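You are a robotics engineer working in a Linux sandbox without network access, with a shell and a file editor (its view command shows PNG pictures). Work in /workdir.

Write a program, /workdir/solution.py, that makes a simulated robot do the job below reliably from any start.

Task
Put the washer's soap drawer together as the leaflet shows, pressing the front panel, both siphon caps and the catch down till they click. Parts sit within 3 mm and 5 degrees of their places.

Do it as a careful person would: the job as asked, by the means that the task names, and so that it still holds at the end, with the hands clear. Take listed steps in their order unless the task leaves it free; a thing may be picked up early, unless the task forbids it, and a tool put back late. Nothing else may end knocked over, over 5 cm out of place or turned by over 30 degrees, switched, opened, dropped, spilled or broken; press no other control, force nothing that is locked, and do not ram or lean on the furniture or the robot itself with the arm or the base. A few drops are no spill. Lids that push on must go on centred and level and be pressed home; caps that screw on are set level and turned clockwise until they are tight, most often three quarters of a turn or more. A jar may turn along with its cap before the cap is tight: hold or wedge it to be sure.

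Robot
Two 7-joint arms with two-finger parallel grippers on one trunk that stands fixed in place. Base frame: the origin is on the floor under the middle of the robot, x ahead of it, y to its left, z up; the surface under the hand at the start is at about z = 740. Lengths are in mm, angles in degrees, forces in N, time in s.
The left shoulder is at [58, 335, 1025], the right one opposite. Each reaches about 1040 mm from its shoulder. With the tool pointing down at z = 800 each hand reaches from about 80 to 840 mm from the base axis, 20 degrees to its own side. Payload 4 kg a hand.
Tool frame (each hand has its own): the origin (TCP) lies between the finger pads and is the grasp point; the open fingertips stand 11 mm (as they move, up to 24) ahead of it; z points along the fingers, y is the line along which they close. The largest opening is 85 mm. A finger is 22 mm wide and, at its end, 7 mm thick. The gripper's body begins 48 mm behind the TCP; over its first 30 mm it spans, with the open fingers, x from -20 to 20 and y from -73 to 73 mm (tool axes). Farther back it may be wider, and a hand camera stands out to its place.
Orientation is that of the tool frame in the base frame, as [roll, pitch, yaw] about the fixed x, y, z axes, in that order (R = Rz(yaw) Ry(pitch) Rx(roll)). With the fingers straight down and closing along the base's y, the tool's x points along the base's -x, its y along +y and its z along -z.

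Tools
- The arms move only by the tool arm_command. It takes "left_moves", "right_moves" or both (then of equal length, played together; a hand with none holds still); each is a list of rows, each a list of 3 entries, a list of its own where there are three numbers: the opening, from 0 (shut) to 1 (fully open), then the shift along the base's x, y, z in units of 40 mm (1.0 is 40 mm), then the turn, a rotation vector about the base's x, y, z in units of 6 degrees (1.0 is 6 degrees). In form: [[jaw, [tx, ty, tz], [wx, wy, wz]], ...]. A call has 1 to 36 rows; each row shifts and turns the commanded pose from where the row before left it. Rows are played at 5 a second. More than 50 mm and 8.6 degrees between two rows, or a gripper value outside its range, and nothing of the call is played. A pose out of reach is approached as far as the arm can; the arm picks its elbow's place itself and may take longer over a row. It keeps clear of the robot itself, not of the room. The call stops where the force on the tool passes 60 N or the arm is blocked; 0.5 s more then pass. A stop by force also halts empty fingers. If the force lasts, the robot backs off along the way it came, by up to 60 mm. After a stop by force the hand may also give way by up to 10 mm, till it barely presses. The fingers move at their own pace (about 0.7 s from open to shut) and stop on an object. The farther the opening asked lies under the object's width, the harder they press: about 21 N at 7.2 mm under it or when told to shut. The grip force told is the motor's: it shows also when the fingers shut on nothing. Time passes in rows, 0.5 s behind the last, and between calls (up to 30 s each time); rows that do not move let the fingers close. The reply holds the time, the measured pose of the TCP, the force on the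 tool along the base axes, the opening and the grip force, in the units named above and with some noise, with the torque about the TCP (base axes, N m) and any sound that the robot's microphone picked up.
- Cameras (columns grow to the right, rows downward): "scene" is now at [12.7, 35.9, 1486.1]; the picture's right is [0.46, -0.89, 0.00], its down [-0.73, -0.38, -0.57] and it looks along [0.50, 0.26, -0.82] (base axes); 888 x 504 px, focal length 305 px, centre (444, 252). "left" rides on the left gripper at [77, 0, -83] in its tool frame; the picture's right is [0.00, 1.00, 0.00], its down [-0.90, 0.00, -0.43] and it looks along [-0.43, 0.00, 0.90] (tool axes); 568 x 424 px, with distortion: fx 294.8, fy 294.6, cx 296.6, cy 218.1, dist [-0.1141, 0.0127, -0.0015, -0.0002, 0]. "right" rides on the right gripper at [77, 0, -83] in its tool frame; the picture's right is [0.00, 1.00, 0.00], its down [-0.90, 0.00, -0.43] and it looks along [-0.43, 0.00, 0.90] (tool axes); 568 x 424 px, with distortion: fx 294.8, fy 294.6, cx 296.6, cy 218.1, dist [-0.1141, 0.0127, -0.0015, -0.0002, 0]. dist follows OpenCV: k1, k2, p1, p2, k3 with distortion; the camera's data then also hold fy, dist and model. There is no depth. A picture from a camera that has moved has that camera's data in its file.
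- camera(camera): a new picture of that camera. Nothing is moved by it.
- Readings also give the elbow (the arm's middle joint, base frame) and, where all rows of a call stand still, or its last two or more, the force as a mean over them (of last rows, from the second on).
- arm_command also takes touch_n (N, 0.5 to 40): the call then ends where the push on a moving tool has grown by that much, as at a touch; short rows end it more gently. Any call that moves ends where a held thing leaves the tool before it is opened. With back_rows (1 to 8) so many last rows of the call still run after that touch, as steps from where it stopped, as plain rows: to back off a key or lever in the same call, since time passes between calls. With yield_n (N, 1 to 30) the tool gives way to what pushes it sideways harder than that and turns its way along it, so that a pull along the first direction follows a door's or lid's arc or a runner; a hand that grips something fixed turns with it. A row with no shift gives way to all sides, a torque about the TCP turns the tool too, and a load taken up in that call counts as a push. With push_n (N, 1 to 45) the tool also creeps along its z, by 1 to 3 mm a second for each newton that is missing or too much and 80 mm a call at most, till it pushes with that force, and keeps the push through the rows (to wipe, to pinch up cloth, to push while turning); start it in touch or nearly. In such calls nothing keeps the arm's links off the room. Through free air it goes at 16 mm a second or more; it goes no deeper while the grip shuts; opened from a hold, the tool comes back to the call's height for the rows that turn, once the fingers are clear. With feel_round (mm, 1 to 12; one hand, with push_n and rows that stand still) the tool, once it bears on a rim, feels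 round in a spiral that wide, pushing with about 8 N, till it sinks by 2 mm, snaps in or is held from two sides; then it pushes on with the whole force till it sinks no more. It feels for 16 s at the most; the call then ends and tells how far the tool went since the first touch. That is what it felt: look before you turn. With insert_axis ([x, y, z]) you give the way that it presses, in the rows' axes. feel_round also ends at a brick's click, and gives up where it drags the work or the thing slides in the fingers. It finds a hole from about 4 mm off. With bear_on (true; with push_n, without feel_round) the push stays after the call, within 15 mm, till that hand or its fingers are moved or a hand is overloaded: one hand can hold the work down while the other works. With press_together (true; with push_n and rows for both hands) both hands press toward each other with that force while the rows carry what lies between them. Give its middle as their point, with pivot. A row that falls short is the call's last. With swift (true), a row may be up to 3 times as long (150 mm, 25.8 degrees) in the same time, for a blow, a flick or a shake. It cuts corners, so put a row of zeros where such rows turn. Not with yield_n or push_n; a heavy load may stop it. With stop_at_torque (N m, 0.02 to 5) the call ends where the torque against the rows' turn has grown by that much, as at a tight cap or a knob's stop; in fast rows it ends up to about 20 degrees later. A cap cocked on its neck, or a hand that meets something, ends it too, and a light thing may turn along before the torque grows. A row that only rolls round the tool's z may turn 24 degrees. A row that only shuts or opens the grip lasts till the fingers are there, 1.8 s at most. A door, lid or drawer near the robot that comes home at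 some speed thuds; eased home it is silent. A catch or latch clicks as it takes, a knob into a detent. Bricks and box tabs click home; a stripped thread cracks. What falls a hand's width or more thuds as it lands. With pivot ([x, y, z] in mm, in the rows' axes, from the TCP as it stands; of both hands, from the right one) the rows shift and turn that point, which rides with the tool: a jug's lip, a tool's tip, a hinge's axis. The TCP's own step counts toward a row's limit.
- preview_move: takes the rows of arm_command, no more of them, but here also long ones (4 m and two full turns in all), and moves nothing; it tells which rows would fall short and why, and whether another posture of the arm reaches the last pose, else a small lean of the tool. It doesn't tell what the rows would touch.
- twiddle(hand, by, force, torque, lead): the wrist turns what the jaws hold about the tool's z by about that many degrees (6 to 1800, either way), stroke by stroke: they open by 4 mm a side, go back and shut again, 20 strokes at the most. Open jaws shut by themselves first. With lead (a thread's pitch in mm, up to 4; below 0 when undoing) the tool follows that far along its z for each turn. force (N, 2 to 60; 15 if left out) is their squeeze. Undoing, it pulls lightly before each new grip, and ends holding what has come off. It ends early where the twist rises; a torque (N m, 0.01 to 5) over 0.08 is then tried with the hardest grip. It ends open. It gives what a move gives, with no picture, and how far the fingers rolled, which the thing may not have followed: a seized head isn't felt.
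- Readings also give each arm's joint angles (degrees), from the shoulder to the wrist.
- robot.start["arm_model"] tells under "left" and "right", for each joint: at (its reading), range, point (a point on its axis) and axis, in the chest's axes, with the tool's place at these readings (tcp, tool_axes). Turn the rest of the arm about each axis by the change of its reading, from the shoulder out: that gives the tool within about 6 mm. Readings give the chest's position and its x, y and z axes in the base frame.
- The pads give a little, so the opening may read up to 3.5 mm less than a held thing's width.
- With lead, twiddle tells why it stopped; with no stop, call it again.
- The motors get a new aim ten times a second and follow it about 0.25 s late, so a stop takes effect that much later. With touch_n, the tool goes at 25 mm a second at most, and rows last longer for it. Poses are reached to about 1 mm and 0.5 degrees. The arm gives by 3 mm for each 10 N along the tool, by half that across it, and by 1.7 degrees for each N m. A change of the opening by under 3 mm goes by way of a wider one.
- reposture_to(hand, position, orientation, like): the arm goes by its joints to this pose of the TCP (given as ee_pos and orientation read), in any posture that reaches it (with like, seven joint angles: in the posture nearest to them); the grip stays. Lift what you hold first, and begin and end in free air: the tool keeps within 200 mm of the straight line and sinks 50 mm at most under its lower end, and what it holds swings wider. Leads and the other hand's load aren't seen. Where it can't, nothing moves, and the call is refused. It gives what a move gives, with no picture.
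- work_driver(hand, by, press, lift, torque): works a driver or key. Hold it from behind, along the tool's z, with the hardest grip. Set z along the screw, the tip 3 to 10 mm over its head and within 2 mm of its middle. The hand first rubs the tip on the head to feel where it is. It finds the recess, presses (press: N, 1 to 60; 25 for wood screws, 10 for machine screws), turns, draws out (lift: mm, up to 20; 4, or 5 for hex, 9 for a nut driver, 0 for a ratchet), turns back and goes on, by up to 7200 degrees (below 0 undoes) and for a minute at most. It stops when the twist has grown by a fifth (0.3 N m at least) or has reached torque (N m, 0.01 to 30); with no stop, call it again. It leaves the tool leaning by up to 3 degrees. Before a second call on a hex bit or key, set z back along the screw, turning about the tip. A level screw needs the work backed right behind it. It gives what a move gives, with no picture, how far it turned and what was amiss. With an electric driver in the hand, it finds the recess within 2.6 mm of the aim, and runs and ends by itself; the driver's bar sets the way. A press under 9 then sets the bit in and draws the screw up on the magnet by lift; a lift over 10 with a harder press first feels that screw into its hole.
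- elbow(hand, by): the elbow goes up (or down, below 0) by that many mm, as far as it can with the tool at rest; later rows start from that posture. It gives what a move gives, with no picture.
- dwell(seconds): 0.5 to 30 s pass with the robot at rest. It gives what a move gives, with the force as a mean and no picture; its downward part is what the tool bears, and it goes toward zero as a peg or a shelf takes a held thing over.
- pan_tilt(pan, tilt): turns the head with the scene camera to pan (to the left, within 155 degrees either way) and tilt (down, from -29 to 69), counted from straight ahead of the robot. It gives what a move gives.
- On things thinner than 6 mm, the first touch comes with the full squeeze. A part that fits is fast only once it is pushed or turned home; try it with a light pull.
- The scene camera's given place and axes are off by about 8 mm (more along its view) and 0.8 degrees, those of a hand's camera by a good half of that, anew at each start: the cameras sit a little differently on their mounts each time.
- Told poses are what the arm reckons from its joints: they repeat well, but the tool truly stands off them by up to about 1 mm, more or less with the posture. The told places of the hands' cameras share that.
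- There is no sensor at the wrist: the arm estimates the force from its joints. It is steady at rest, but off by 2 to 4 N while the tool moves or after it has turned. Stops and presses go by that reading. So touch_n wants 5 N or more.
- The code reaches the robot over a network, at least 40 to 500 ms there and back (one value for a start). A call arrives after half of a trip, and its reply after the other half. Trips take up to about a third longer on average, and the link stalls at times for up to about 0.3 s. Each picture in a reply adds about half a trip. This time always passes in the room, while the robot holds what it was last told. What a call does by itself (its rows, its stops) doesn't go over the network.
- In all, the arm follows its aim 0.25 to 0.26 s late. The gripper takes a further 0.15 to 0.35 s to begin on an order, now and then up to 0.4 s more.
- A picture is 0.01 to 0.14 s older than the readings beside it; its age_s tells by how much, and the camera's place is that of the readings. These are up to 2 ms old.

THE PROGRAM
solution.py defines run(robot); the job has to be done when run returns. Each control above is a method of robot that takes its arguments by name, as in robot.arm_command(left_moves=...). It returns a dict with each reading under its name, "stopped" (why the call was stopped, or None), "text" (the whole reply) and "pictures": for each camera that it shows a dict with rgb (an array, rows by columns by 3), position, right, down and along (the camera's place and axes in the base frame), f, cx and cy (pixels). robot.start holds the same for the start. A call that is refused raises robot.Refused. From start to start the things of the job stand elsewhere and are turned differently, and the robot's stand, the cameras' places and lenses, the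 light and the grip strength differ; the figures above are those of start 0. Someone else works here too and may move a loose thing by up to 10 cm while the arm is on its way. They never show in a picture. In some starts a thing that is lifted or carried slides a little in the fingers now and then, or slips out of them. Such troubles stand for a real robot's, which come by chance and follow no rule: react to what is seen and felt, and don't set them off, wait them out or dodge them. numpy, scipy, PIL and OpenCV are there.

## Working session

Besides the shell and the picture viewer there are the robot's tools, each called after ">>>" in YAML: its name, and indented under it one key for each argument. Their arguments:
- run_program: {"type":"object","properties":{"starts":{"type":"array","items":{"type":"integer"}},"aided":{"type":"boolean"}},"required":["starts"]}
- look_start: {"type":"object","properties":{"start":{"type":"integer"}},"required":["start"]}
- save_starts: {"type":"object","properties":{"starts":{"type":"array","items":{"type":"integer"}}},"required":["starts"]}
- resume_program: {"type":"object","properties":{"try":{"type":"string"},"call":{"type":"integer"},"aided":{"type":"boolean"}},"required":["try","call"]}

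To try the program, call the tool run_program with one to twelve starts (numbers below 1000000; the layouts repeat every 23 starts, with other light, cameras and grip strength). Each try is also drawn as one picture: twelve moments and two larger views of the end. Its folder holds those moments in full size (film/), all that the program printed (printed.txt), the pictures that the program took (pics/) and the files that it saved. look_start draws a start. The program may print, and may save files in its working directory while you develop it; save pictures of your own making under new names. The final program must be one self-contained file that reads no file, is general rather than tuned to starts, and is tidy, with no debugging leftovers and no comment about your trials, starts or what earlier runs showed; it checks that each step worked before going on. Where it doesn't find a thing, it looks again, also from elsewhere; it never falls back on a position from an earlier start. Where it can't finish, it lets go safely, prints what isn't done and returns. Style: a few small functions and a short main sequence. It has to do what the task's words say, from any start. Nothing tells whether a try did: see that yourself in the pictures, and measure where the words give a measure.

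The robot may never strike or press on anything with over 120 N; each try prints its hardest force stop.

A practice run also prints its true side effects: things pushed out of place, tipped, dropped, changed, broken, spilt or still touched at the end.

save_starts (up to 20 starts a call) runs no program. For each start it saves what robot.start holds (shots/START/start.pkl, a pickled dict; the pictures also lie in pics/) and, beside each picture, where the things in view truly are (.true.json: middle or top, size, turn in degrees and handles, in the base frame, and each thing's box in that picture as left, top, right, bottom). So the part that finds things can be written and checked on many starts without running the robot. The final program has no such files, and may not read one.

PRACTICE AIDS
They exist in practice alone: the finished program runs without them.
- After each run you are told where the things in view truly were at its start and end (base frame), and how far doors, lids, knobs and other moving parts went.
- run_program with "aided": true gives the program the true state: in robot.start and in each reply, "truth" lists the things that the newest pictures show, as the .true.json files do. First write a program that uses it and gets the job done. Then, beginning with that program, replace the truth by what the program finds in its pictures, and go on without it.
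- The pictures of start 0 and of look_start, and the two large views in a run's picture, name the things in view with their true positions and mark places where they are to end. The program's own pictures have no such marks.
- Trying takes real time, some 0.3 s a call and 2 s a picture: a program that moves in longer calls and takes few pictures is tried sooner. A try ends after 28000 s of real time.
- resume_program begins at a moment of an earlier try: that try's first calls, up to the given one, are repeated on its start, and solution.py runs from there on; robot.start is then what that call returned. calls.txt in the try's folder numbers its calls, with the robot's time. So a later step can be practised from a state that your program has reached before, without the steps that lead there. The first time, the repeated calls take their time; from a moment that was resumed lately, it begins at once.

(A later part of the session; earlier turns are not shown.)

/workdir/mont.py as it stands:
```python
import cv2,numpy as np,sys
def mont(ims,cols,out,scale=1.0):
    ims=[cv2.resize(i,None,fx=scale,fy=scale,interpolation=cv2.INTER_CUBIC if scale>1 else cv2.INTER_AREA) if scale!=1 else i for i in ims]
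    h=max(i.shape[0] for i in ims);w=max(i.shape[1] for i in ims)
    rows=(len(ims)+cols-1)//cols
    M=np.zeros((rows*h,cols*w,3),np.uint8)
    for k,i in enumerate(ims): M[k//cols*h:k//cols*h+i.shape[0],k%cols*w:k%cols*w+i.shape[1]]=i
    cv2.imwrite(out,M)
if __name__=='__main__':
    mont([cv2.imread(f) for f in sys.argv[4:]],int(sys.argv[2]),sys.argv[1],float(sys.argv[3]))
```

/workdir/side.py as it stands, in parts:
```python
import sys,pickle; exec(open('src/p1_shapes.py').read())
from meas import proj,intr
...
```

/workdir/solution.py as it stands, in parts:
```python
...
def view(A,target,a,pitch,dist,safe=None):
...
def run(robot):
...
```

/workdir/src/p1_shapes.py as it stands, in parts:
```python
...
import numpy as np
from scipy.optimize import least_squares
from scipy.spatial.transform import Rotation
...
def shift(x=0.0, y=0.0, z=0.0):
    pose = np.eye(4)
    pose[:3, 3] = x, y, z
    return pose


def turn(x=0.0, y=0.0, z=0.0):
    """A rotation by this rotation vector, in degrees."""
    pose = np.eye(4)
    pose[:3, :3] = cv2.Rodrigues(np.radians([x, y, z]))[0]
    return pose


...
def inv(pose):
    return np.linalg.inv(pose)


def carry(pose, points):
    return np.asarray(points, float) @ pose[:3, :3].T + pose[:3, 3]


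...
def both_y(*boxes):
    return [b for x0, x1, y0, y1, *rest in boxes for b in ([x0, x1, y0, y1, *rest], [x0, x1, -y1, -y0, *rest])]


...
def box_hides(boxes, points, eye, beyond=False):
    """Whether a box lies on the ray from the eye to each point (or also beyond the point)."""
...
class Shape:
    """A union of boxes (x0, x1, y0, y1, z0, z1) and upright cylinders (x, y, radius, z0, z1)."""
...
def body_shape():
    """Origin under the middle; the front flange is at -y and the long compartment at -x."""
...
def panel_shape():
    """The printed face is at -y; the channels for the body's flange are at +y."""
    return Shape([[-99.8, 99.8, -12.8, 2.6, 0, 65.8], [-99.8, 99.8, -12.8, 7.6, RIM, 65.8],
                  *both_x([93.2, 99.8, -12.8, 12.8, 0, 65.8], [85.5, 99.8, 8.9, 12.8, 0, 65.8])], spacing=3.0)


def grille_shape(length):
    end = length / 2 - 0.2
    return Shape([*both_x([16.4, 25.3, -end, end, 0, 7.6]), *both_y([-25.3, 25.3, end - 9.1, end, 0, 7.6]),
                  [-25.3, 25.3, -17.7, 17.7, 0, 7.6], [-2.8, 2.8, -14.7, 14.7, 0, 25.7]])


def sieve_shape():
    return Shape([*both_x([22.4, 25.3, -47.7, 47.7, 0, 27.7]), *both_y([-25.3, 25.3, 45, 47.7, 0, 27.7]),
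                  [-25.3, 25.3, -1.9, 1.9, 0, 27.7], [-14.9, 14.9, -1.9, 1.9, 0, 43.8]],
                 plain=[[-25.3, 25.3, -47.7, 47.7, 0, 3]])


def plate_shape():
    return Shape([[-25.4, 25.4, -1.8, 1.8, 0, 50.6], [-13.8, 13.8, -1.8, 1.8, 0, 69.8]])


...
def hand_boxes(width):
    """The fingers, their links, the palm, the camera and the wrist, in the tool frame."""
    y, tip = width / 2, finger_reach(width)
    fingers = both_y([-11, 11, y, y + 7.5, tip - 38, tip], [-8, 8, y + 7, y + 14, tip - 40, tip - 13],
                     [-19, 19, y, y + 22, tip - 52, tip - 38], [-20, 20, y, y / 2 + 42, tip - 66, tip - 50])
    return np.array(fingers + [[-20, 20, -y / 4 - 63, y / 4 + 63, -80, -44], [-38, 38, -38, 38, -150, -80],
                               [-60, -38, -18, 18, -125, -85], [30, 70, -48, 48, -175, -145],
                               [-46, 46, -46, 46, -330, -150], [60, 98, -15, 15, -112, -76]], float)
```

View /workdir/start0/pics/000_scene.png

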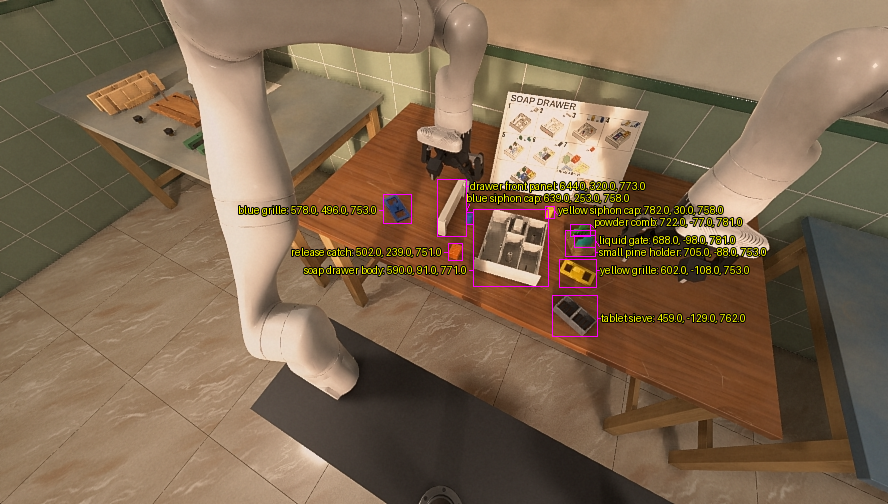

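```bash
cd /workdir && python3 -c "
import pickle,json,glob,numpy as np
from mont import mont
D=pickle.load(open('runs/007_start3/log.pkl','rb'))
for n,t in D['truth'].items(): print(n,t)
ims=[l['pic']['rgb'][:,:,::-1] for l in D['log'][:6]]
mont(ims,3,'v/a.png')
for s in range(23):
    T={}
    for f in glob.glob(f'shots/{s}/pics/*.true.json'):
        j=json.load(open(f))
        for t in (j if isinstance(j,list) else j.get('things',[])): T[t['name']]=t
    N=['soap drawer body','drawer front panel','blue siphon cap','yellow siphon cap','blue grille','yellow grille','small pine holder','tablet sieve','release catch','leaflet']
    print(s,' '.join('(%d,%d,%d)'%(T[n]['centre'][0],T[n]['centre'][1],T[n].get('yaw',0)) if n in T else '-' for n in N))
"; cat e4.py
```

```text
soap drawer body {'name': 'soap drawer body', 'centre': [627.0, 33.0, 771.0], 'size': [184.0, 200.0, 62.0], 'yaw': 96.0, 'tilt': 0, 'foot_top_z': [740.0, 802.0]}
blue grille {'name': 'blue grille', 'centre': [517.0, 193.0, 753.0], 'size': [51.0, 117.0, 26.0], 'yaw': -83.0, 'tilt': 0, 'foot_top_z': [740.0, 766.0]}
yellow grille {'name': 'yellow grille', 'centre': [445.0, -37.0, 753.0], 'size': [51.0, 93.0, 26.0], 'yaw': 68.0, 'tilt': 0, 'foot_top_z': [740.0, 766.0]}
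tablet sieve {'name': 'tablet sieve', 'centre': [524.0, -289.0, 762.0], 'size': [51.0, 96.0, 44.0], 'yaw': -106.0, 'tilt': 0, 'foot_top_z': [740.0, 784.0]}
liquid gate {'name': 'liquid gate', 'centre': [627.0, -221.0, 781.0], 'size': [51.0, 4.0, 70.0], 'yaw': -102.0, 'tilt': 0, 'foot_top_z': [746.0, 816.0]}
powder comb {'name': 'powder comb', 'centre': [667.0, -229.0, 781.0], 'size': [51.0, 4.0, 70.0], 'yaw': -102.0, 'tilt': 0, 'foot_top_z': [746.0, 816.0]}
blue siphon cap {'name': 'blue siphon cap', 'centre': [719.0, 246.0, 758.0], 'size': [21.0, 21.0, 36.0], 'yaw': -70.0, 'tilt': 0, 'foot_top_z': [740.0, 776.0]}
yellow siphon cap {'name': 'yellow siphon cap', 'centre': [582.0, -115.0, 758.0], 'size': [21.0, 21.0, 36.0], 'yaw': 155.0, 'tilt': 0, 'foot_top_z': [740.0, 776.0]}
release catch {'name': 'release catch', 'centre': [404.0, 280.0, 751.0], 'size': [30.0, 40.0, 22.0], 'yaw': -103.0, 'tilt': 0, 'foot_top_z': [740.0, 762.0]}
drawer front panel {'name': 'drawer front panel', 'centre': [542.0, 368.0, 773.0], 'size': [200.0, 26.0, 66.0], 'yaw': 27.0, 'tilt': 0, 'foot_top_z': [740.0, 806.0]}
small pine holder {'name': 'small pine holder', 'centre': [647.0, -225.0, 753.0], 'size': [80.0, 60.0, 26.0], 'yaw': -12.0, 'tilt': 0, 'foot_top_z': [740.0, 766.0]}
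0 (590,91,-82) (644,320,-174) (639,253,-55) (782,30,-157) (578,496,147) (602,-108,173) (705,-88,31) (459,-129,157) (502,239,-86) -
1 (697,112,170) (653,405,-39) (769,295,-82) (817,-41,-80) (526,209,161) (521,-55,-30) (692,-157,-10) (523,-166,107) (633,265,103) -
2 (667,112,-12) (571,379,-43) (787,281,-64) (709,-47,33) (468,175,-27) (760,-310,93) (589,-135,-2) (471,-73,-13) (449,323,-86) -
3 (627,33,96) (542,368,27) (719,246,-70) (582,-115,155) (517,193,-83) (445,-37,68) (647,-225,-12) (524,-289,-106) (404,280,-103) -
4 (605,168,180) (657,409,3) (654,312,-104) (755,-14,-168) (465,111,-4) (713,-226,68) (596,-83,-25) (550,-182,-98) (471,237,-125) -
5 (679,108,-91) (592,381,10) (723,256,-81) (826,78,-6) (831,289,-177) (503,84,8) (775,-178,-15) (631,-312,143) (604,304,81) -
6 (639,-5,177) (635,351,-6) (705,260,-86) (769,-29,-76) (658,174,-79) (966,-155,133) (692,-169,-13) (650,-280,138) (527,222,-66) -
7 (716,71,-100) (690,368,1) (719,256,-68) (662,-102,96) (587,274,-7) (531,-5,83) (699,-242,21) (529,141,91) (503,247,-65) -
8 (707,103,92) (554,388,153) (741,250,29) (793,-35,-79) (509,136,20) (494,-94,-110) (638,-81,-6) (798,-184,141) (532,276,-80) -
9 (678,-45,-88) (747,256,62) (744,103,-102) (702,-171,180) (516,16,-7) (524,-282,-126) - (651,-271,46) (628,153,52) -
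10 (678,18,15) (611,333,37) (681,179,-110) (605,-162,-119) (507,75,-171) (599,-380,79) - (524,-257,-18) (544,184,-156) -
11 (489,-2,-173) (653,173,-98) (729,180,-61) (737,-222,-167) (713,-39,169) (645,-202,-112) (740,-308,-8) (580,-311,-95) (502,175,33) -
12 (687,-17,177) (601,313,163) (704,172,-86) (659,-192,-109) (583,166,-169) (528,-281,168) (734,-236,-13) (526,-99,-18) (475,74,4) -
13 (650,19,-3) (645,334,1) (769,192,-87) (731,-178,-124) (651,211,-46) (533,-227,163) (844,-238,19) (506,38,1) (486,152,-110) -
14 (587,-27,-178) (570,258,-161) (597,108,-26) (643,-236,106) (406,-1,58) (551,-227,-49) (670,-326,-26) (517,-400,170) (442,115,-107) -
15 (649,0,89) (620,300,-12) (708,163,73) (646,-133,-75) (443,65,-175) (448,-99,15) (551,-194,-3) (477,-323,-67) (567,176,-13) -
16 (652,47,-6) (692,351,-112) (807,137,-130) (755,-110,-95) (525,297,-72) (626,-120,105) (607,-238,-12) (498,-103,10) (457,114,-86) -
17 (606,32,174) (568,283,9) (704,198,-93) (650,-106,-110) (418,67,-137) (420,-60,-57) (724,-288,-4) (577,-217,-133) (400,194,-125) -
18 (690,100,84) (685,376,-7) (607,257,-120) (732,-47,128) (477,153,-99) (610,-77,-161) (668,-206,-28) (561,-305,-107) (536,229,49) -
19 (693,129,171) (648,427,4) (690,290,-62) (722,-21,-96) (534,246,10) (491,50,-150) - (596,-95,-95) (438,263,-31) -
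20 (653,131,-94) (614,344,-19) (705,260,-92) (743,5,-7) (474,76,156) (492,-128,-121) (620,-201,18) (653,-40,-8) (447,266,-17) -
21 (664,-86,25) (552,211,157) (694,172,-88) (743,-259,99) (478,0,-176) (479,-265,12) (677,-331,14) (801,-426,45) (429,99,-75) -
22 (666,-10,-17) (686,243,15) (717,169,172) (694,-211,-127) (527,385,148) (471,-168,-143) (738,-312,-36) (480,-324,81) (474,213,-118) -
def run(robot):
    np.set_printoptions(precision=2,suppress=True,linewidth=200)
    st={'r':robot.start}
    L=Arm(robot,'left',st); R=Arm(robot,'right',st)
    C={'p':L.p,'R':L.R}
    def go(p,Rm,step=45,still=2,tag='',**k):
        d=np.array(p)-C['p']; w=Rot.from_matrix(Rm@C['R'].T).as_rotvec(degrees=True)
        n=int(max(1,np.ceil(np.linalg.norm(d)/step),np.ceil(np.linalg.norm(w)/8)))
        r=st['r']=robot.arm_command(left_moves=[[1,list(d/n/40),list(w/n/6)]]*n+[[1,[0,0,0],[0,0,0]]]*still,**k)
        C['p']=np.array(p,float); C['R']=Rm
        if tag: print(tag,L.p-p,Rot.from_matrix(L.R@Rm.T).as_rotvec(degrees=True),r['left_joint angles'],r['left_contact_force'],r['stopped'] or '')
    R.go([430,-450,1060],Rz(-30)@DOWN)
    p=np.array([600,100,900.]); R0=Rz(90)@DOWN
    go(p,R0,tag='first')
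    for i in range(1,13): go(p,Rz(.1*i)@R0,tag=f'yaw{i}')
    go(p,R0,tag='back')
    for ax in range(2):
        for i in range(1,9): go(p+np.eye(3)[ax]*.2*i,R0,tag=f'ax{ax} {i}')
        go(p,R0,tag='back')
    for step,k in ((45,{}),(3,{}),(1,{}),(2,dict(touch_n=8))):
        for i in range(4):
            q=p+[.3*i,-.3*i,0]; Rq=Rz(.15*i)@R0
            go(q+[0,0,12],Rq,tag=' up'); go(q,Rq,step=step,tag=f'desc{step}',**k)
    for i in range(6):
        q=p+[.3*i,-.3*i,0]; Rq=Rz(.15*i)@R0
        go(q+[3,3,3],Rz(2)@Rq); go(q,Rq,tag='diag')
    for i in range(4):
        r=st['r']=robot.dwell(seconds=3); print(L.p-C['p'])
```

View /workdir/v/a.png

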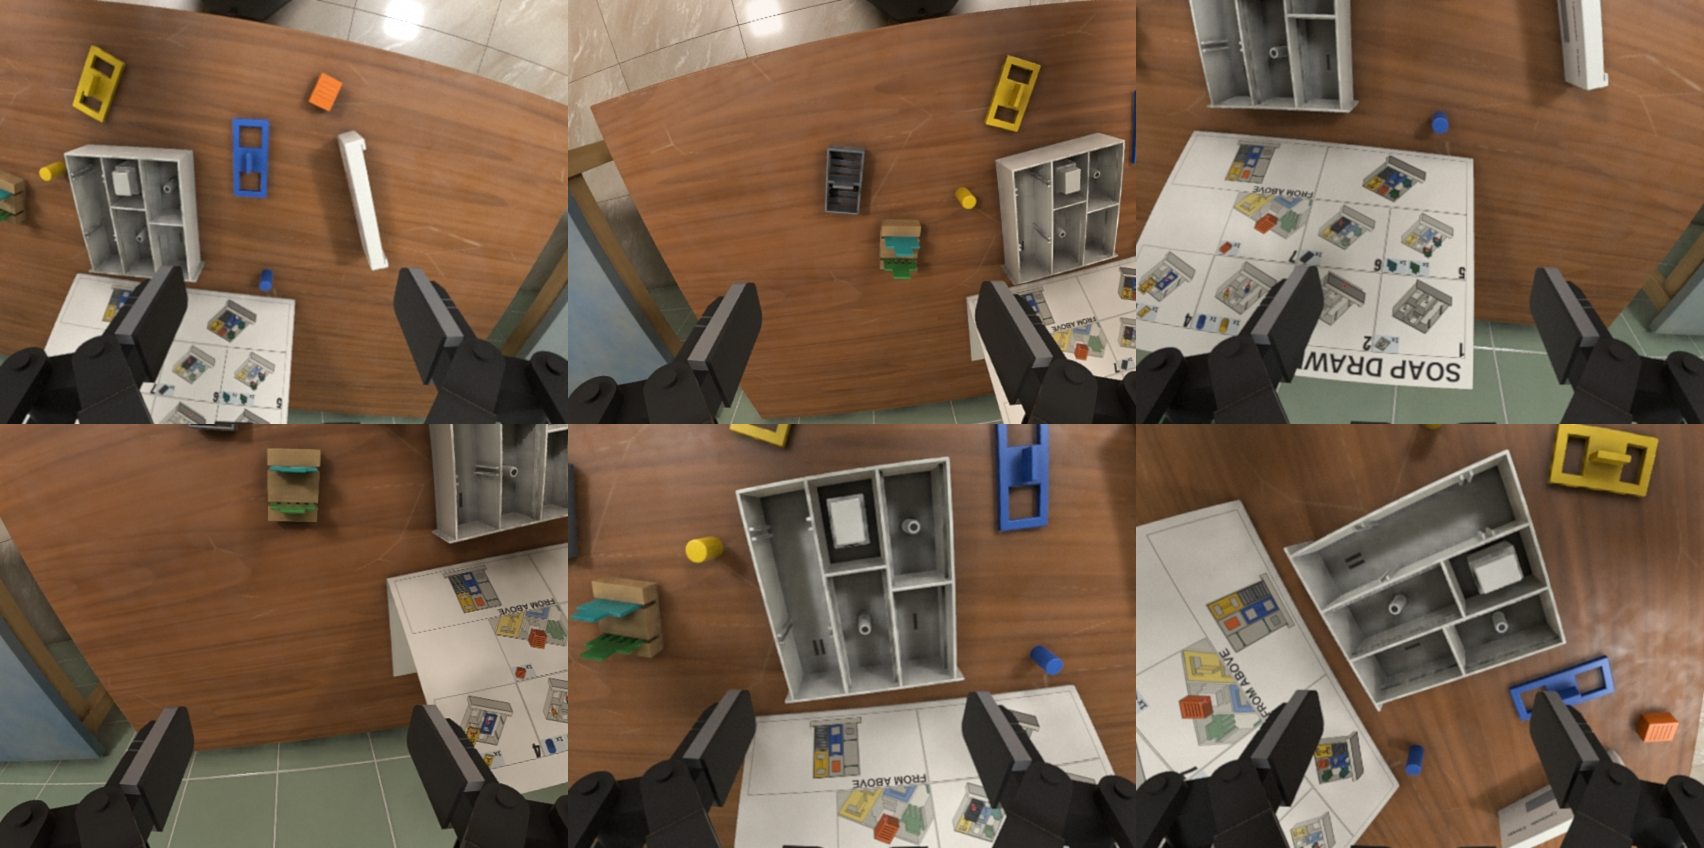

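```bash
cd /workdir && cut -c1-110 runs/009_start14/printed.txt | sed -n 1,75p; python3 -c "
import pickle
s=pickle.load(open('shots/0/start.pkl','rb'))
m=s['arm_model']['left']
print(m if not isinstance(m,dict) else {k:v for k,v in m.items()})
print(s['pictures']['left'].keys()); print({k:v for k,v in s['pictures']['left'].items() if k!='rgb'})
"
```

```text
first [ 0.8 -0.2 -0.7] [-0.1  0.1  0.2] [19.0, 45.0, -8.0, 66.7, 5.9, 68.7, 63.0] [-1.3, -2.1, -1.4] 
yaw1 [ 0.6 -0.2 -0.6] [-0.1  0.1  0.1] [19.0, 45.0, -8.0, 66.7, 5.9, 68.7, 63.0] [-1.4, -2.0, -1.6] 
yaw2 [ 0.6 -0.1 -0.7] [-0.1  0.1 -0. ] [19.0, 45.0, -8.0, 66.7, 5.9, 68.7, 63.0] [-1.5, -1.9, -1.5] 
yaw3 [ 0.6 -0.1 -0.7] [-0.1  0.1 -0.1] [19.0, 45.0, -8.0, 66.7, 5.9, 68.7, 63.0] [-1.5, -1.7, -1.7] 
yaw4 [ 0.6 -0.1 -0.7] [-0.1  0.1 -0.2] [19.0, 45.0, -8.0, 66.7, 5.9, 68.7, 63.0] [-1.5, -1.7, -1.7] 
yaw5 [ 0.6 -0.1 -0.6] [-0.1  0.1  0.2] [19.0, 45.0, -7.9, 66.7, 5.9, 68.7, 62.6] [-1.6, -1.9, -1.6] 
yaw6 [ 0.6 -0.2 -0.7] [-0.1  0.1  0.1] [19.0, 45.0, -7.9, 66.7, 5.9, 68.7, 62.6] [-1.6, -1.9, -1.6] 
yaw7 [ 0.6 -0.2 -0.6] [-0.1  0.1 -0. ] [19.0, 45.0, -7.9, 66.7, 5.9, 68.7, 62.6] [-1.7, -1.9, -1.6] 
yaw8 [ 0.6 -0.1 -0.6] [-0.1  0.1 -0.1] [19.0, 45.0, -7.9, 66.7, 5.9, 68.7, 62.6] [-1.7, -2.0, -1.6] 
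yaw9 [ 0.6 -0.2 -0.6] [-0.1  0.1 -0.2] [19.0, 45.0, -7.9, 66.7, 5.9, 68.7, 62.6] [-1.5, -1.9, -1.5] 
yaw10 [ 0.6 -0.2 -0.6] [-0.1  0.1  0.2] [19.1, 45.0, -7.8, 66.7, 5.8, 68.7, 62.2] [-1.5, -1.8, -1.8] 
yaw11 [ 0.6 -0.2 -0.6] [-0.1  0.1  0.1] [19.1, 45.0, -7.8, 66.7, 5.8, 68.7, 62.2] [-1.5, -1.7, -1.7] 
yaw12 [ 0.6 -0.2 -0.6] [-0.1  0.1 -0. ] [19.1, 45.0, -7.8, 66.7, 5.8, 68.7, 62.2] [-1.5, -1.8, -1.8] 
back [ 0.6 -0.2 -0.7] [-0.1  0.1  0.2] [18.9, 45.0, -8.0, 66.7, 6.0, 68.7, 63.0] [-1.9, -1.6, -1.8] 
ax0 1 [ 0.4 -0.2 -0.6] [-0.1  0.1  0.2] [18.9, 45.0, -8.0, 66.7, 6.0, 68.7, 63.0] [-1.9, -1.5, -1.8] 
ax0 2 [ 0.2 -0.2 -0.6] [-0.1  0.1  0.2] [18.9, 45.0, -8.0, 66.7, 6.0, 68.7, 63.0] [-1.9, -1.6, -1.8] 
ax0 3 [ 0.  -0.2 -0.6] [-0.1  0.1  0.1] [18.9, 45.0, -8.0, 66.7, 6.0, 68.7, 63.0] [-1.9, -1.6, -1.8] 
ax0 4 [-0.2 -0.2 -0.6] [-0.1  0.1  0.2] [18.9, 45.0, -8.0, 66.7, 6.0, 68.7, 63.0] [-1.7, -1.6, -1.9] 
ax0 5 [ 0.2 -0.3 -0.4] [-0.1  0.1  0.2] [18.9, 45.1, -8.0, 66.5, 6.0, 68.8, 63.1] [-1.6, -1.7, -1.9] 
ax0 6 [ 0.  -0.3 -0.4] [-0.1  0.1  0.2] [18.9, 45.1, -8.0, 66.5, 6.0, 68.8, 63.1] [-1.8, -1.8, -1.8] 
ax0 7 [-0.2 -0.3 -0.4] [-0.1  0.1  0.2] [18.9, 45.1, -8.0, 66.5, 6.0, 68.8, 63.1] [-1.7, -1.7, -1.6] 
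ax0 8 [ 0.2 -0.3 -0.1] [-0.1  0.1  0.2] [19.0, 45.2, -8.0, 66.3, 6.0, 68.9, 63.1] [-2.0, -2.0, -1.8] 
back [ 0.2 -0.3  0.1] [-0.1  0.1  0.2] [18.9, 44.9, -8.0, 66.8, 6.0, 68.7, 63.0] [-2.1, -2.0, -1.9] 
ax1 1 [ 0.1 -0.5 -0.1] [-0.1  0.1  0.2] [18.9, 45.0, -8.0, 66.8, 6.0, 68.7, 63.0] [-2.1, -2.1, -1.8] 
ax1 2 [ 0.1 -0.7 -0.1] [-0.1  0.1  0.2] [18.9, 44.9, -8.0, 66.8, 6.0, 68.7, 63.0] [-2.1, -2.2, -1.8] 
ax1 3 [ 0.1 -0.9 -0.1] [-0.1  0.1  0.2] [18.9, 44.9, -8.0, 66.8, 6.0, 68.7, 63.0] [-2.0, -2.2, -1.7] 
ax1 4 [0.3 0.  0.1] [-0.1  0.1  0.2] [18.8, 44.9, -8.0, 66.9, 6.0, 68.6, 63.1] [-2.3, -2.2, -2.2] 
ax1 5 [ 0.3 -0.2  0. ] [-0.1  0.1  0.2] [18.8, 44.9, -8.0, 66.9, 6.0, 68.6, 63.1] [-2.4, -2.2, -2.1] 
ax1 6 [ 0.3 -0.4  0. ] [-0.1  0.1  0.2] [18.8, 44.9, -8.0, 66.9, 6.0, 68.6, 63.1] [-2.4, -2.2, -2.2] 
ax1 7 [ 0.3 -0.6  0. ] [-0.1  0.1  0.2] [18.8, 44.9, -8.0, 66.9, 6.0, 68.6, 63.1] [-2.5, -2.1, -2.3] 
ax1 8 [ 0.3 -0.8  0. ] [-0.1  0.1  0.2] [18.8, 44.9, -8.0, 66.9, 6.0, 68.6, 63.1] [-2.5, -2.2, -2.2] 
back [ 0.2 -0.4 -0.1] [-0.1  0.1  0.2] [19.0, 45.0, -8.0, 66.8, 6.0, 68.7, 63.0] [-2.4, -2.1, -1.8] 
 up [ 0.1 -0.2  0.3] [-0.1  0.1  0.2] [18.9, 44.3, -8.1, 65.7, 5.9, 70.4, 63.1] [-1.3, -2.0, -2.1] 
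desc45 [ 0.  -0.1  0.1] [-0.1  0.1  0.2] [18.9, 44.9, -8.1, 66.8, 6.0, 68.7, 62.9] [-0.1, -2.0, -1.6] 
 up [ 0.3 -0.5  0.5] [-0.1   0.1   0.05] [18.9, 44.4, -8.2, 65.5, 6.0, 70.5, 63.0] [0.3, -1.8, -2.4] 
desc45 [ 0.2 -0.4 -0.1] [-0.1   0.1   0.05] [18.9, 45.1, -8.2, 66.6, 6.1, 68.8, 62.9] [-0.5, -1.9, -1.6] 
 up [-0.1 -0.1  0.3] [-0.1  0.1 -0.1] [18.9, 44.4, -8.3, 65.6, 6.0, 70.5, 63.0] [-0.9, -2.3, -2.4] 
desc45 [ 0.  -0.1 -0.3] [-0.1  0.1 -0.1] [18.9, 45.1, -8.3, 66.6, 6.2, 68.8, 62.8] [-2.3, -2.3, -2.2] 
 up [ 0.5  0.4 -0.1] [-0.1   0.1   0.25] [18.9, 44.6, -8.3, 65.3, 6.0, 70.7, 62.5] [-0.7, -1.5, -2.6] 
desc45 [-0.1 -0.5 -0.2] [-0.    0.2   0.15] [19.0, 45.2, -8.2, 66.4, 6.1, 69.0, 62.3] [-0.7, -1.2, -1.8] 
 up [ 0.3 -0.4  0.3] [-0.1  0.1  0.2] [18.8, 44.4, -8.5, 65.5, 6.2, 70.6, 62.9] [-1.4, -0.8, -1.5] 
desc3 [ 0.1 -0.3 -0.1] [-0.   0.2  0.2] [18.8, 45.0, -8.5, 66.7, 6.3, 68.8, 62.8] [-0.9, -1.1, -1.3] 
 up [ 0.4 -0.1  0.1] [-0.1   0.1   0.05] [18.7, 44.5, -8.6, 65.5, 6.2, 70.6, 62.9] [-0.5, -1.3, -1.8] 
desc3 [ 0.2  0.3 -0.2] [-0.    0.2   0.05] [18.7, 45.1, -8.5, 66.6, 6.4, 68.9, 62.8] [-0.7, -1.3, -1.2] 
 up [ 0.4 -0.4  0.1] [-0.1  0.1 -0.2] [18.8, 44.6, -8.6, 65.3, 6.3, 70.7, 62.8] [-0.1, -1.4, -2.4] 
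desc3 [ 0.2 -0.4 -0.6] [-0.   0.2 -0.1] [18.8, 45.2, -8.6, 66.4, 6.4, 69.0, 62.7] [-1.8, -1.6, -1.4] 
 up [ 0.  -0.3  0. ] [-0.1  -0.    0.25] [18.8, 44.4, -8.6, 65.6, 6.3, 70.4, 62.3] [-2.2, -1.3, -2.2] 
desc3 [0.2 0.1 0. ] [-0.1  -0.    0.25] [19.5, 44.9, -7.0, 66.7, 5.2, 68.6, 62.9] [-1.8, -1.5, -1.7] 
 up [ 0.5 -0.5  0. ] [-0.1 -0.1  0.2] [19.4, 44.2, -7.3, 65.8, 5.3, 70.2, 63.4] [-1.2, -0.4, -1.4] 
desc1 [ 0.3 -0.3  0. ] [-0.1 -0.   0.2] [19.3, 44.8, -7.3, 66.9, 5.4, 68.5, 63.3] [-1.4, -0.7, -1.3] 
 up [0.  0.1 0.3] [-0.1  -0.1   0.05] [19.3, 44.2, -7.4, 65.9, 5.4, 70.2, 63.4] [-1.4, -0.7, -2.0] 
desc1 [ 0.2  0.1 -0.4] [-0.1  -0.    0.05] [19.3, 44.9, -7.4, 66.9, 5.5, 68.5, 63.3] [-0.9, -2.1, -1.4] 
 up [ 0.5 -0.7 -0.4] [-0.1 -0.  -0.1] [19.3, 44.4, -7.5, 65.6, 5.4, 70.3, 63.3] [-0.5, -2.3, -2.6] 
desc1 [ 0.2 -0.3 -0.2] [-0.1 -0.  -0.1] [19.3, 44.9, -7.5, 66.7, 5.5, 68.6, 63.2] [-0.4, -1.9, -1.9] 
 up [-0.2  0.   0.2] [-0.1   0.1   0.25] [19.4, 44.4, -7.4, 65.5, 5.4, 70.5, 62.8] [-0.2, -2.4, -2.3] 
desc1 [0.3 0.2 0.1] [-0.    0.1   0.25] [19.3, 45.1, -7.4, 66.4, 5.5, 68.9, 62.8] [-0.3, -2.6, -2.2] 
 up [ 0.2 -0.4 -0.1] [-0.1  0.1  0.2] [19.2, 44.3, -7.6, 65.7, 5.6, 70.4, 63.3] [-1.4, -3.2, -2.7] 
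desc2 [-0.1 -0.2  0.3] [-0.   0.1  0.2] [19.2, 44.9, -7.6, 66.8, 5.7, 68.7, 63.1] [0.1, -0.1, 1.5] 
 up [0.1 0.1 0.2] [-0.1   0.1   0.05] [19.2, 44.4, -7.7, 65.5, 5.6, 70.5, 63.2] [0.7, 0.1, -0.5] 
desc2 [ 0.2 -0.1  0. ] [-0.    0.1   0.05] [19.2, 45.0, -7.7, 66.7, 5.7, 68.8, 63.1] [-0.5, -0.1, 1.5] 
 up [ 0.1 -0.6  0.3] [-0.1  0.1 -0.1] [19.2, 44.4, -7.8, 65.4, 5.7, 70.6, 63.1] [-0.1, 1.1, 1.2] 
desc2 [ 0.3  0.1 -0.1] [-0.   0.1 -0.1] [19.1, 45.0, -7.8, 66.6, 5.8, 68.9, 63.1] [-0.4, -0.3, 0.5] 
 up [-0.1 -0.1  0.3] [-0.    0.1   0.25] [19.2, 44.4, -7.8, 65.5, 5.7, 70.5, 62.7] [-0.4, -1.6, 0.6] 
desc2 [0.2 0.1 0.3] [-0.    0.1   0.25] [19.2, 45.1, -7.8, 66.4, 5.8, 68.9, 62.6] [0.6, 0.7, 1.1] 
diag [ 0.6  0.3 -0.3] [-0.1  0.1  0.1] [19.0, 45.0, -7.9, 66.8, 5.9, 68.7, 63.1] [0.5, 2.8, 0.9] 
diag [-0.2 -0.2 -0.1] [-0.1   0.1   0.15] [19.0, 45.0, -7.9, 66.8, 5.9, 68.6, 62.8] [0.1, 1.8, 0.5] 
diag [0.4 0.  0.3] [-0.1  0.1 -0. ] [19.0, 45.1, -8.0, 66.5, 5.9, 68.9, 62.9] [0.6, 2.8, 0.5] 
diag [ 0.1 -0.1 -0.1] [-0.1   0.1   0.15] [19.1, 45.1, -7.9, 66.5, 5.9, 68.8, 62.5] [0.3, 1.5, -0.2] 
diag [ 0.1  0.1 -0.4] [-0.1  0.1  0.1] [19.1, 45.2, -8.0, 66.3, 5.9, 68.9, 62.5] [0.0, 1.3, 0.6] 
diag [ 0.  -0.4  0.1] [-0.1   0.2   0.25] [19.1, 45.2, -7.9, 66.2, 5.8, 69.1, 62.1] [0.4, 1.5, -0.2] 
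[ 0.  -0.4  0.1]
[ 0.  -0.4  0.1]
[ 0.  -0.4  0.1]
[ 0.  -0.3  0.1]
{'at': [-21.32, 30.64, -47.1, 83.7, 22.66, 75.51, 152.58], 'range': [[-175.0, 175.0], [-126.0, 126.0], [-175.0, 175.0], [2.0, 145.0], [-175.0, 175.0], [-117.0, 117.0], [-175.0, 175.0]], 'point': [[60.0, 330.0, -128.4], [58.0, 335.0, 0.0], [155.6, 379.9, 181.0], [253.3, 413.4, 364.4], [430.2, 314.9, 314.6], [521.1, 267.4, 288.1], [521.0, 267.2, 120.6]], 'axis': [[0.0, 0.0, -1.0], [-0.3635, 0.9316, 0.0], [0.4747, 0.1852, 0.8604], [0.3397, 0.8633, -0.3733], [0.8591, -0.4463, -0.2503], [0.4609, 0.8874, -0.0003], [-0.0002, -0.0002, -1.0]], 'slides': [False, False, False, False, False, False, False], 'tcp': [521.0, 267.2, -21.4], 'tool_axes': [[-1.0, 0.0005, 0.0002], [0.0005, 1.0, -0.0002], [-0.0002, -0.0002, -1.0]]}
dict_keys(['position', 'right', 'down', 'along', 'f', 'cx', 'cy', 'fy', 'dist', 'model', 'age_s', 'rgb'])
{'position': array([ 443.4,  266.6, 1086.5]), 'right': array([4.e-04, 1.e+00, 8.e-04]), 'down': array([ 9.024e-01, -6.000e-04,  4.309e-01]), 'along': array([ 4.309e-01,  5.000e-04, -9.024e-01]), 'f': 294.8, 'cx': 296.6, 'cy': 218.1, 'fy': 294.6, 'dist': array([-0.1141,  0.0127, -0.0015, -0.0002,  0.    ]), 'model': 'radial', 'age_s': 0.048}
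```

```bash
cd /workdir && python3 - <<'E'
import re
s=open('src/p1_shapes.py').read()
s=s.replace("""    fingers = both_y([-11, 11, y, y + 7.5, tip - 38, tip], [-8, 8, y + 7, y + 14, tip - 40, tip - 13],
                     [-19, 19, y, y + 22, tip - 52, tip - 38], [-20, 20, y, y / 2 + 42, tip - 66, tip - 50])""",
"""    fingers = both_y([-11, 11, y, y + 7.5, tip - 38, tip], [-8, 8, y + 7, y + 14, tip - 40, tip - 9],
                     [-19, 19, y, y + 30, tip - 52, tip - 38], [-20, 20, y / 2, y / 2 + 52, tip - 85, tip - 50])""")
s=s.replace("from scipy.optimize import least_squares","from scipy.optimize import least_squares, minimize")
open('src/p1_shapes.py','w').write(s)
E
cat > src/p2_things.py <<'E'


# ---------------------------------------------------------------- the things

class Thing:
    """A thing on the table; its pose is None until it has been found."""

    def __init__(self, name, colour, shape, seat=None, grips=(), turns=(0, 180), clicks=False, foot=0.0):
        """A grip is (turn of the closing line from the thing's y, width, middle of the fingertips)."""
        self.name, self.colour, self.shape, self.grips, self.clicks, self.foot = name, colour, shape, grips, clicks, foot
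        self.turns = turns
        self.seat = None if seat is None else shift(*seat)
        self.pose = None
        self.seated = False


def make_things():
    """The parts come in the order of the leaflet's steps."""
    cap, cap_grips = Shape(cylinders=[(0, 0, 10.4, 0, 36)]), [(0, 20.6, (0, 0, 18))]
    all_round = range(0, 360, 30)
    grille_grips, plate_grips = [(90, 6, (0, 0, 10.5))], [(90, 28, (0, 0, 56))]
    parts = [
        Thing('front panel', 'white', panel_shape(), (0, -104.2, 0), [(0, 20.6, (0, -2.6, 44))], (0,), True),
        Thing('yellow siphon cap', 'yellow', cap, (55, 50, 5), cap_grips, all_round, True),
        Thing('blue siphon cap', 'blue', cap, (0, -38, 5), cap_grips, all_round, True),
        Thing('yellow grille', 'yellow', grille_shape(93), (55, 50, 48), grille_grips),
        Thing('blue grille', 'blue', grille_shape(117), (0, -38, 48), grille_grips),
        Thing('powder comb', 'green', plate_shape(), (-55, 68, 3), plate_grips, foot=6),
        Thing('liquid gate', 'teal', plate_shape(), (-55, -30, 3), plate_grips, foot=6),
        Thing('tablet sieve', 'grey', sieve_shape(), (55, -48.5, 28), [(0, 4, (0, 0, 30))]),
        Thing('release catch', 'orange', Shape([[-14.9, 14.9, -19.9, 19.9, 0, 21.8]]), (0, 62, 46),
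              [(90, 30, (0, 0, 12)), (0, 40, (0, 0, 12))], clicks=True)]
    body = Thing('drawer body', 'white', body_shape(), turns=(0,))
    holder = Thing('holder', 'pine', Shape([[-40, 40, -30, 30, 0, 26]]))
    leaflet = Thing('leaflet', 'white', Shape([[-210, 210, -0.5, 0.5, 0, 297]], spacing=8.0), turns=(0,))
    return body, parts, holder, leaflet
E
cat > src/p3_see.py <<'E'


# ---------------------------------------------------------------- pictures

WOOD = np.array([0.33, 0.37])
TINTS = {'wood': WOOD, 'white': (0, 0), 'orange': (0.6, 0.92), 'yellow': (0.12, 1.3), 'blue': (-0.5, -0.65),
         'teal': (-0.9, -0.06), 'green': (-0.65, 0.7)}


def tint_of(rgb):
    logs = np.log(rgb + 4)
    return logs[..., :2] - logs[..., 1:]


class View:
    """A picture of a hand camera, with the hand as it stood."""

    def __init__(self, arm, picture):
        self.arm, self.tool, self.width = arm, arm.pose, arm.width
        self.rgb = picture['rgb'].astype(np.float32)
        self.size = np.array(self.rgb.shape[1::-1])
        self.lens = np.array([[picture['f'], 0, picture['cx']], [0, picture['fy'], picture['cy']], [0, 0, 1]])
        self.distortion = np.array(picture['dist'], float)
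        self.told = shift(*picture['position'])
        self.told[:3, :3] = Rotation.from_matrix(np.transpose([picture[k] for k in ('right', 'down', 'along')])).as_matrix()

    @property
    def camera(self):
        return self.told @ self.arm.mount

    def project(self, points, pose=np.eye(4)):
        """The pixels of points given in the frame of the pose; points out of sight land outside the picture."""
        local = carry(inv(self.camera) @ pose, points)
        flat = local[:, :2] / np.maximum(local[:, 2:], 1.0)
        x, y = flat.T
        k1, k2, p1, p2 = self.distortion[:4]
        r2 = np.minimum(x * x + y * y, 2.5)
        bent = flat * (1 + k1 * r2 + k2 * r2 * r2)[:, None] + (r2 < 2.5)[:, None] * np.c_[
            2 * p1 * x * y + p2 * (r2 + 2 * x * x), p1 * (r2 + 2 * y * y) + 2 * p2 * x * y]
        return bent * self.lens[[0, 1], [0, 1]] + self.lens[:2, 2]

    def at_height(self, pixel, z):
        flat = cv2.undistortPoints(np.array([[pixel]], float), self.lens, self.distortion).ravel()
        eye, ray = self.camera[:3, 3], self.camera[:3, :3] @ [*flat, 1]
        return eye + ray * (z - eye[2]) / min(ray[2], -0.05)

    def shows(self, points, others):
        """Which points lie in the picture and are hidden neither by the hand nor by the other things."""
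        pixels, eye = self.project(points), self.camera[:3, 3]
        seen = (pixels > 4).all(1) & (pixels < self.size - 5).all(1)
        for boxes, pose in [(hand_boxes(self.width)[:9], self.tool)] + [(t.shape.solids, t.pose) for t in others]:
            back = inv(pose)
            seen[seen] = ~box_hides(boxes + [-1.5, 1.5] * 3, carry(back, points[seen]), carry(back, eye))
        return seen

    def outline(self, hulls, pose):
        """The pixels that a shape covers."""
        mask = np.zeros(self.rgb.shape[:2], np.uint8)
        pixels = np.clip(self.project(np.vstack(hulls), pose), -3000, 3000)
        for part in np.split(pixels, np.cumsum([len(hull) for hull in hulls])[:-1]):
            cv2.fillConvexPoly(mask, cv2.convexHull((part * 8).round().astype(np.int32)), 1, shift=3)
        return mask

    def covered(self, things):
        """The pixels that the fingers or these things cover."""
        mask = self.outline(Shape(plain=hand_boxes(self.width)[:6]).hulls, self.tool)
        for thing in things:
            mask |= self.outline(thing.shape.hulls, thing.pose)
        return cv2.dilate(mask, np.ones((5, 5))) > 0

    def coloured(self, colour):
        """The pixels of a colour, told by their tint and brightness beside those of the table's wood."""
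        smooth = cv2.GaussianBlur(self.rgb, (0, 0), 0.7)
        tint, light = tint_of(smooth) - self.arm.cast, smooth.mean(2)
        nearest = np.argmin([((tint - t) ** 2).sum(2) for t in TINTS.values()], 0)
        light /= np.median(light[nearest == 0]) if (nearest == 0).any() else 100
        mask = nearest == list(TINTS).index('white' if colour == 'grey' else colour)
        return mask & {'white': light > 0.9, 'grey': light < 1.15}.get(colour, light > 0.3)


def colour_cast(views):
    """How far a camera's tints are off, from the wood that fills most of these pictures."""
    tints = np.vstack([tint_of(view.rgb[20:270:3, ::3]).reshape(-1, 2) for view in views])
    wood = np.median(tints, 0)
    return np.median(tints[np.linalg.norm(tints - wood, axis=1) < 0.15], 0) - WOOD
E
cat > build.sh <<'E'
#!/bin/bash
# usage: build.sh [extra dev files]
cat src/p*.py "$@" > solution.py
cat src/p*.py > core.py
E
chmod +x build.sh
cat > off.py <<'E'
"""offline helpers"""
import pickle,subprocess,time
subprocess.run('cat src/p*.py > core.py',shell=True)
from core import *
from mont import mont
np.set_printoptions(precision=2,suppress=True,linewidth=200)
STARTS=(1,2,3,4,5,6,7,8,9,11,13,21)
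class FA:
    def __init__(s,n): s.side=n; s.mount=np.eye(4); s.cast=np.zeros(2)
def load(s):
    D=pickle.load(open(f'runs/007_start{s}/log.pkl','rb')); A={h:FA(h) for h in ('left','right')}; V=[]
    for l in D['log']:
        a=A[l['hand']]; a.pose=shift(*l['p']); a.pose[:3,:3]=l['R']; a.width=l['w']; V.append(View(a,l['pic']))
    for a in A.values(): a.cast=colour_cast([v for v in V[:4] if v.arm is a][:1])
    return A,V,D['truth']
def tpose(t): return shift(*t['centre'][:2],t['foot_top_z'][0])@turn(z=t['yaw'])
E
cat > t1.py <<'E'
from off import *
C={'white':(255,255,255),'grey':(110,110,110),'orange':(0,120,255),'yellow':(0,255,255),'blue':(255,0,0),'teal':(200,200,0),'green':(0,200,0)}
ims=[]
import sys
for s in map(int,sys.argv[1:]):
    A,V,T=load(s)
    for v in V[:2]:
        o=np.zeros((424,568,3),np.uint8)+np.uint8([30,40,70])
        for c,k in C.items(): o[v.coloured(c)]=k
        o[v.covered([])]//=4
        ims+=[v.rgb[:,:,::-1].astype(np.uint8),o]
mont(ims,4,'v/a.png',0.8)
E
python3 t1.py 1 2 4 5
```

```text
(no output)
```

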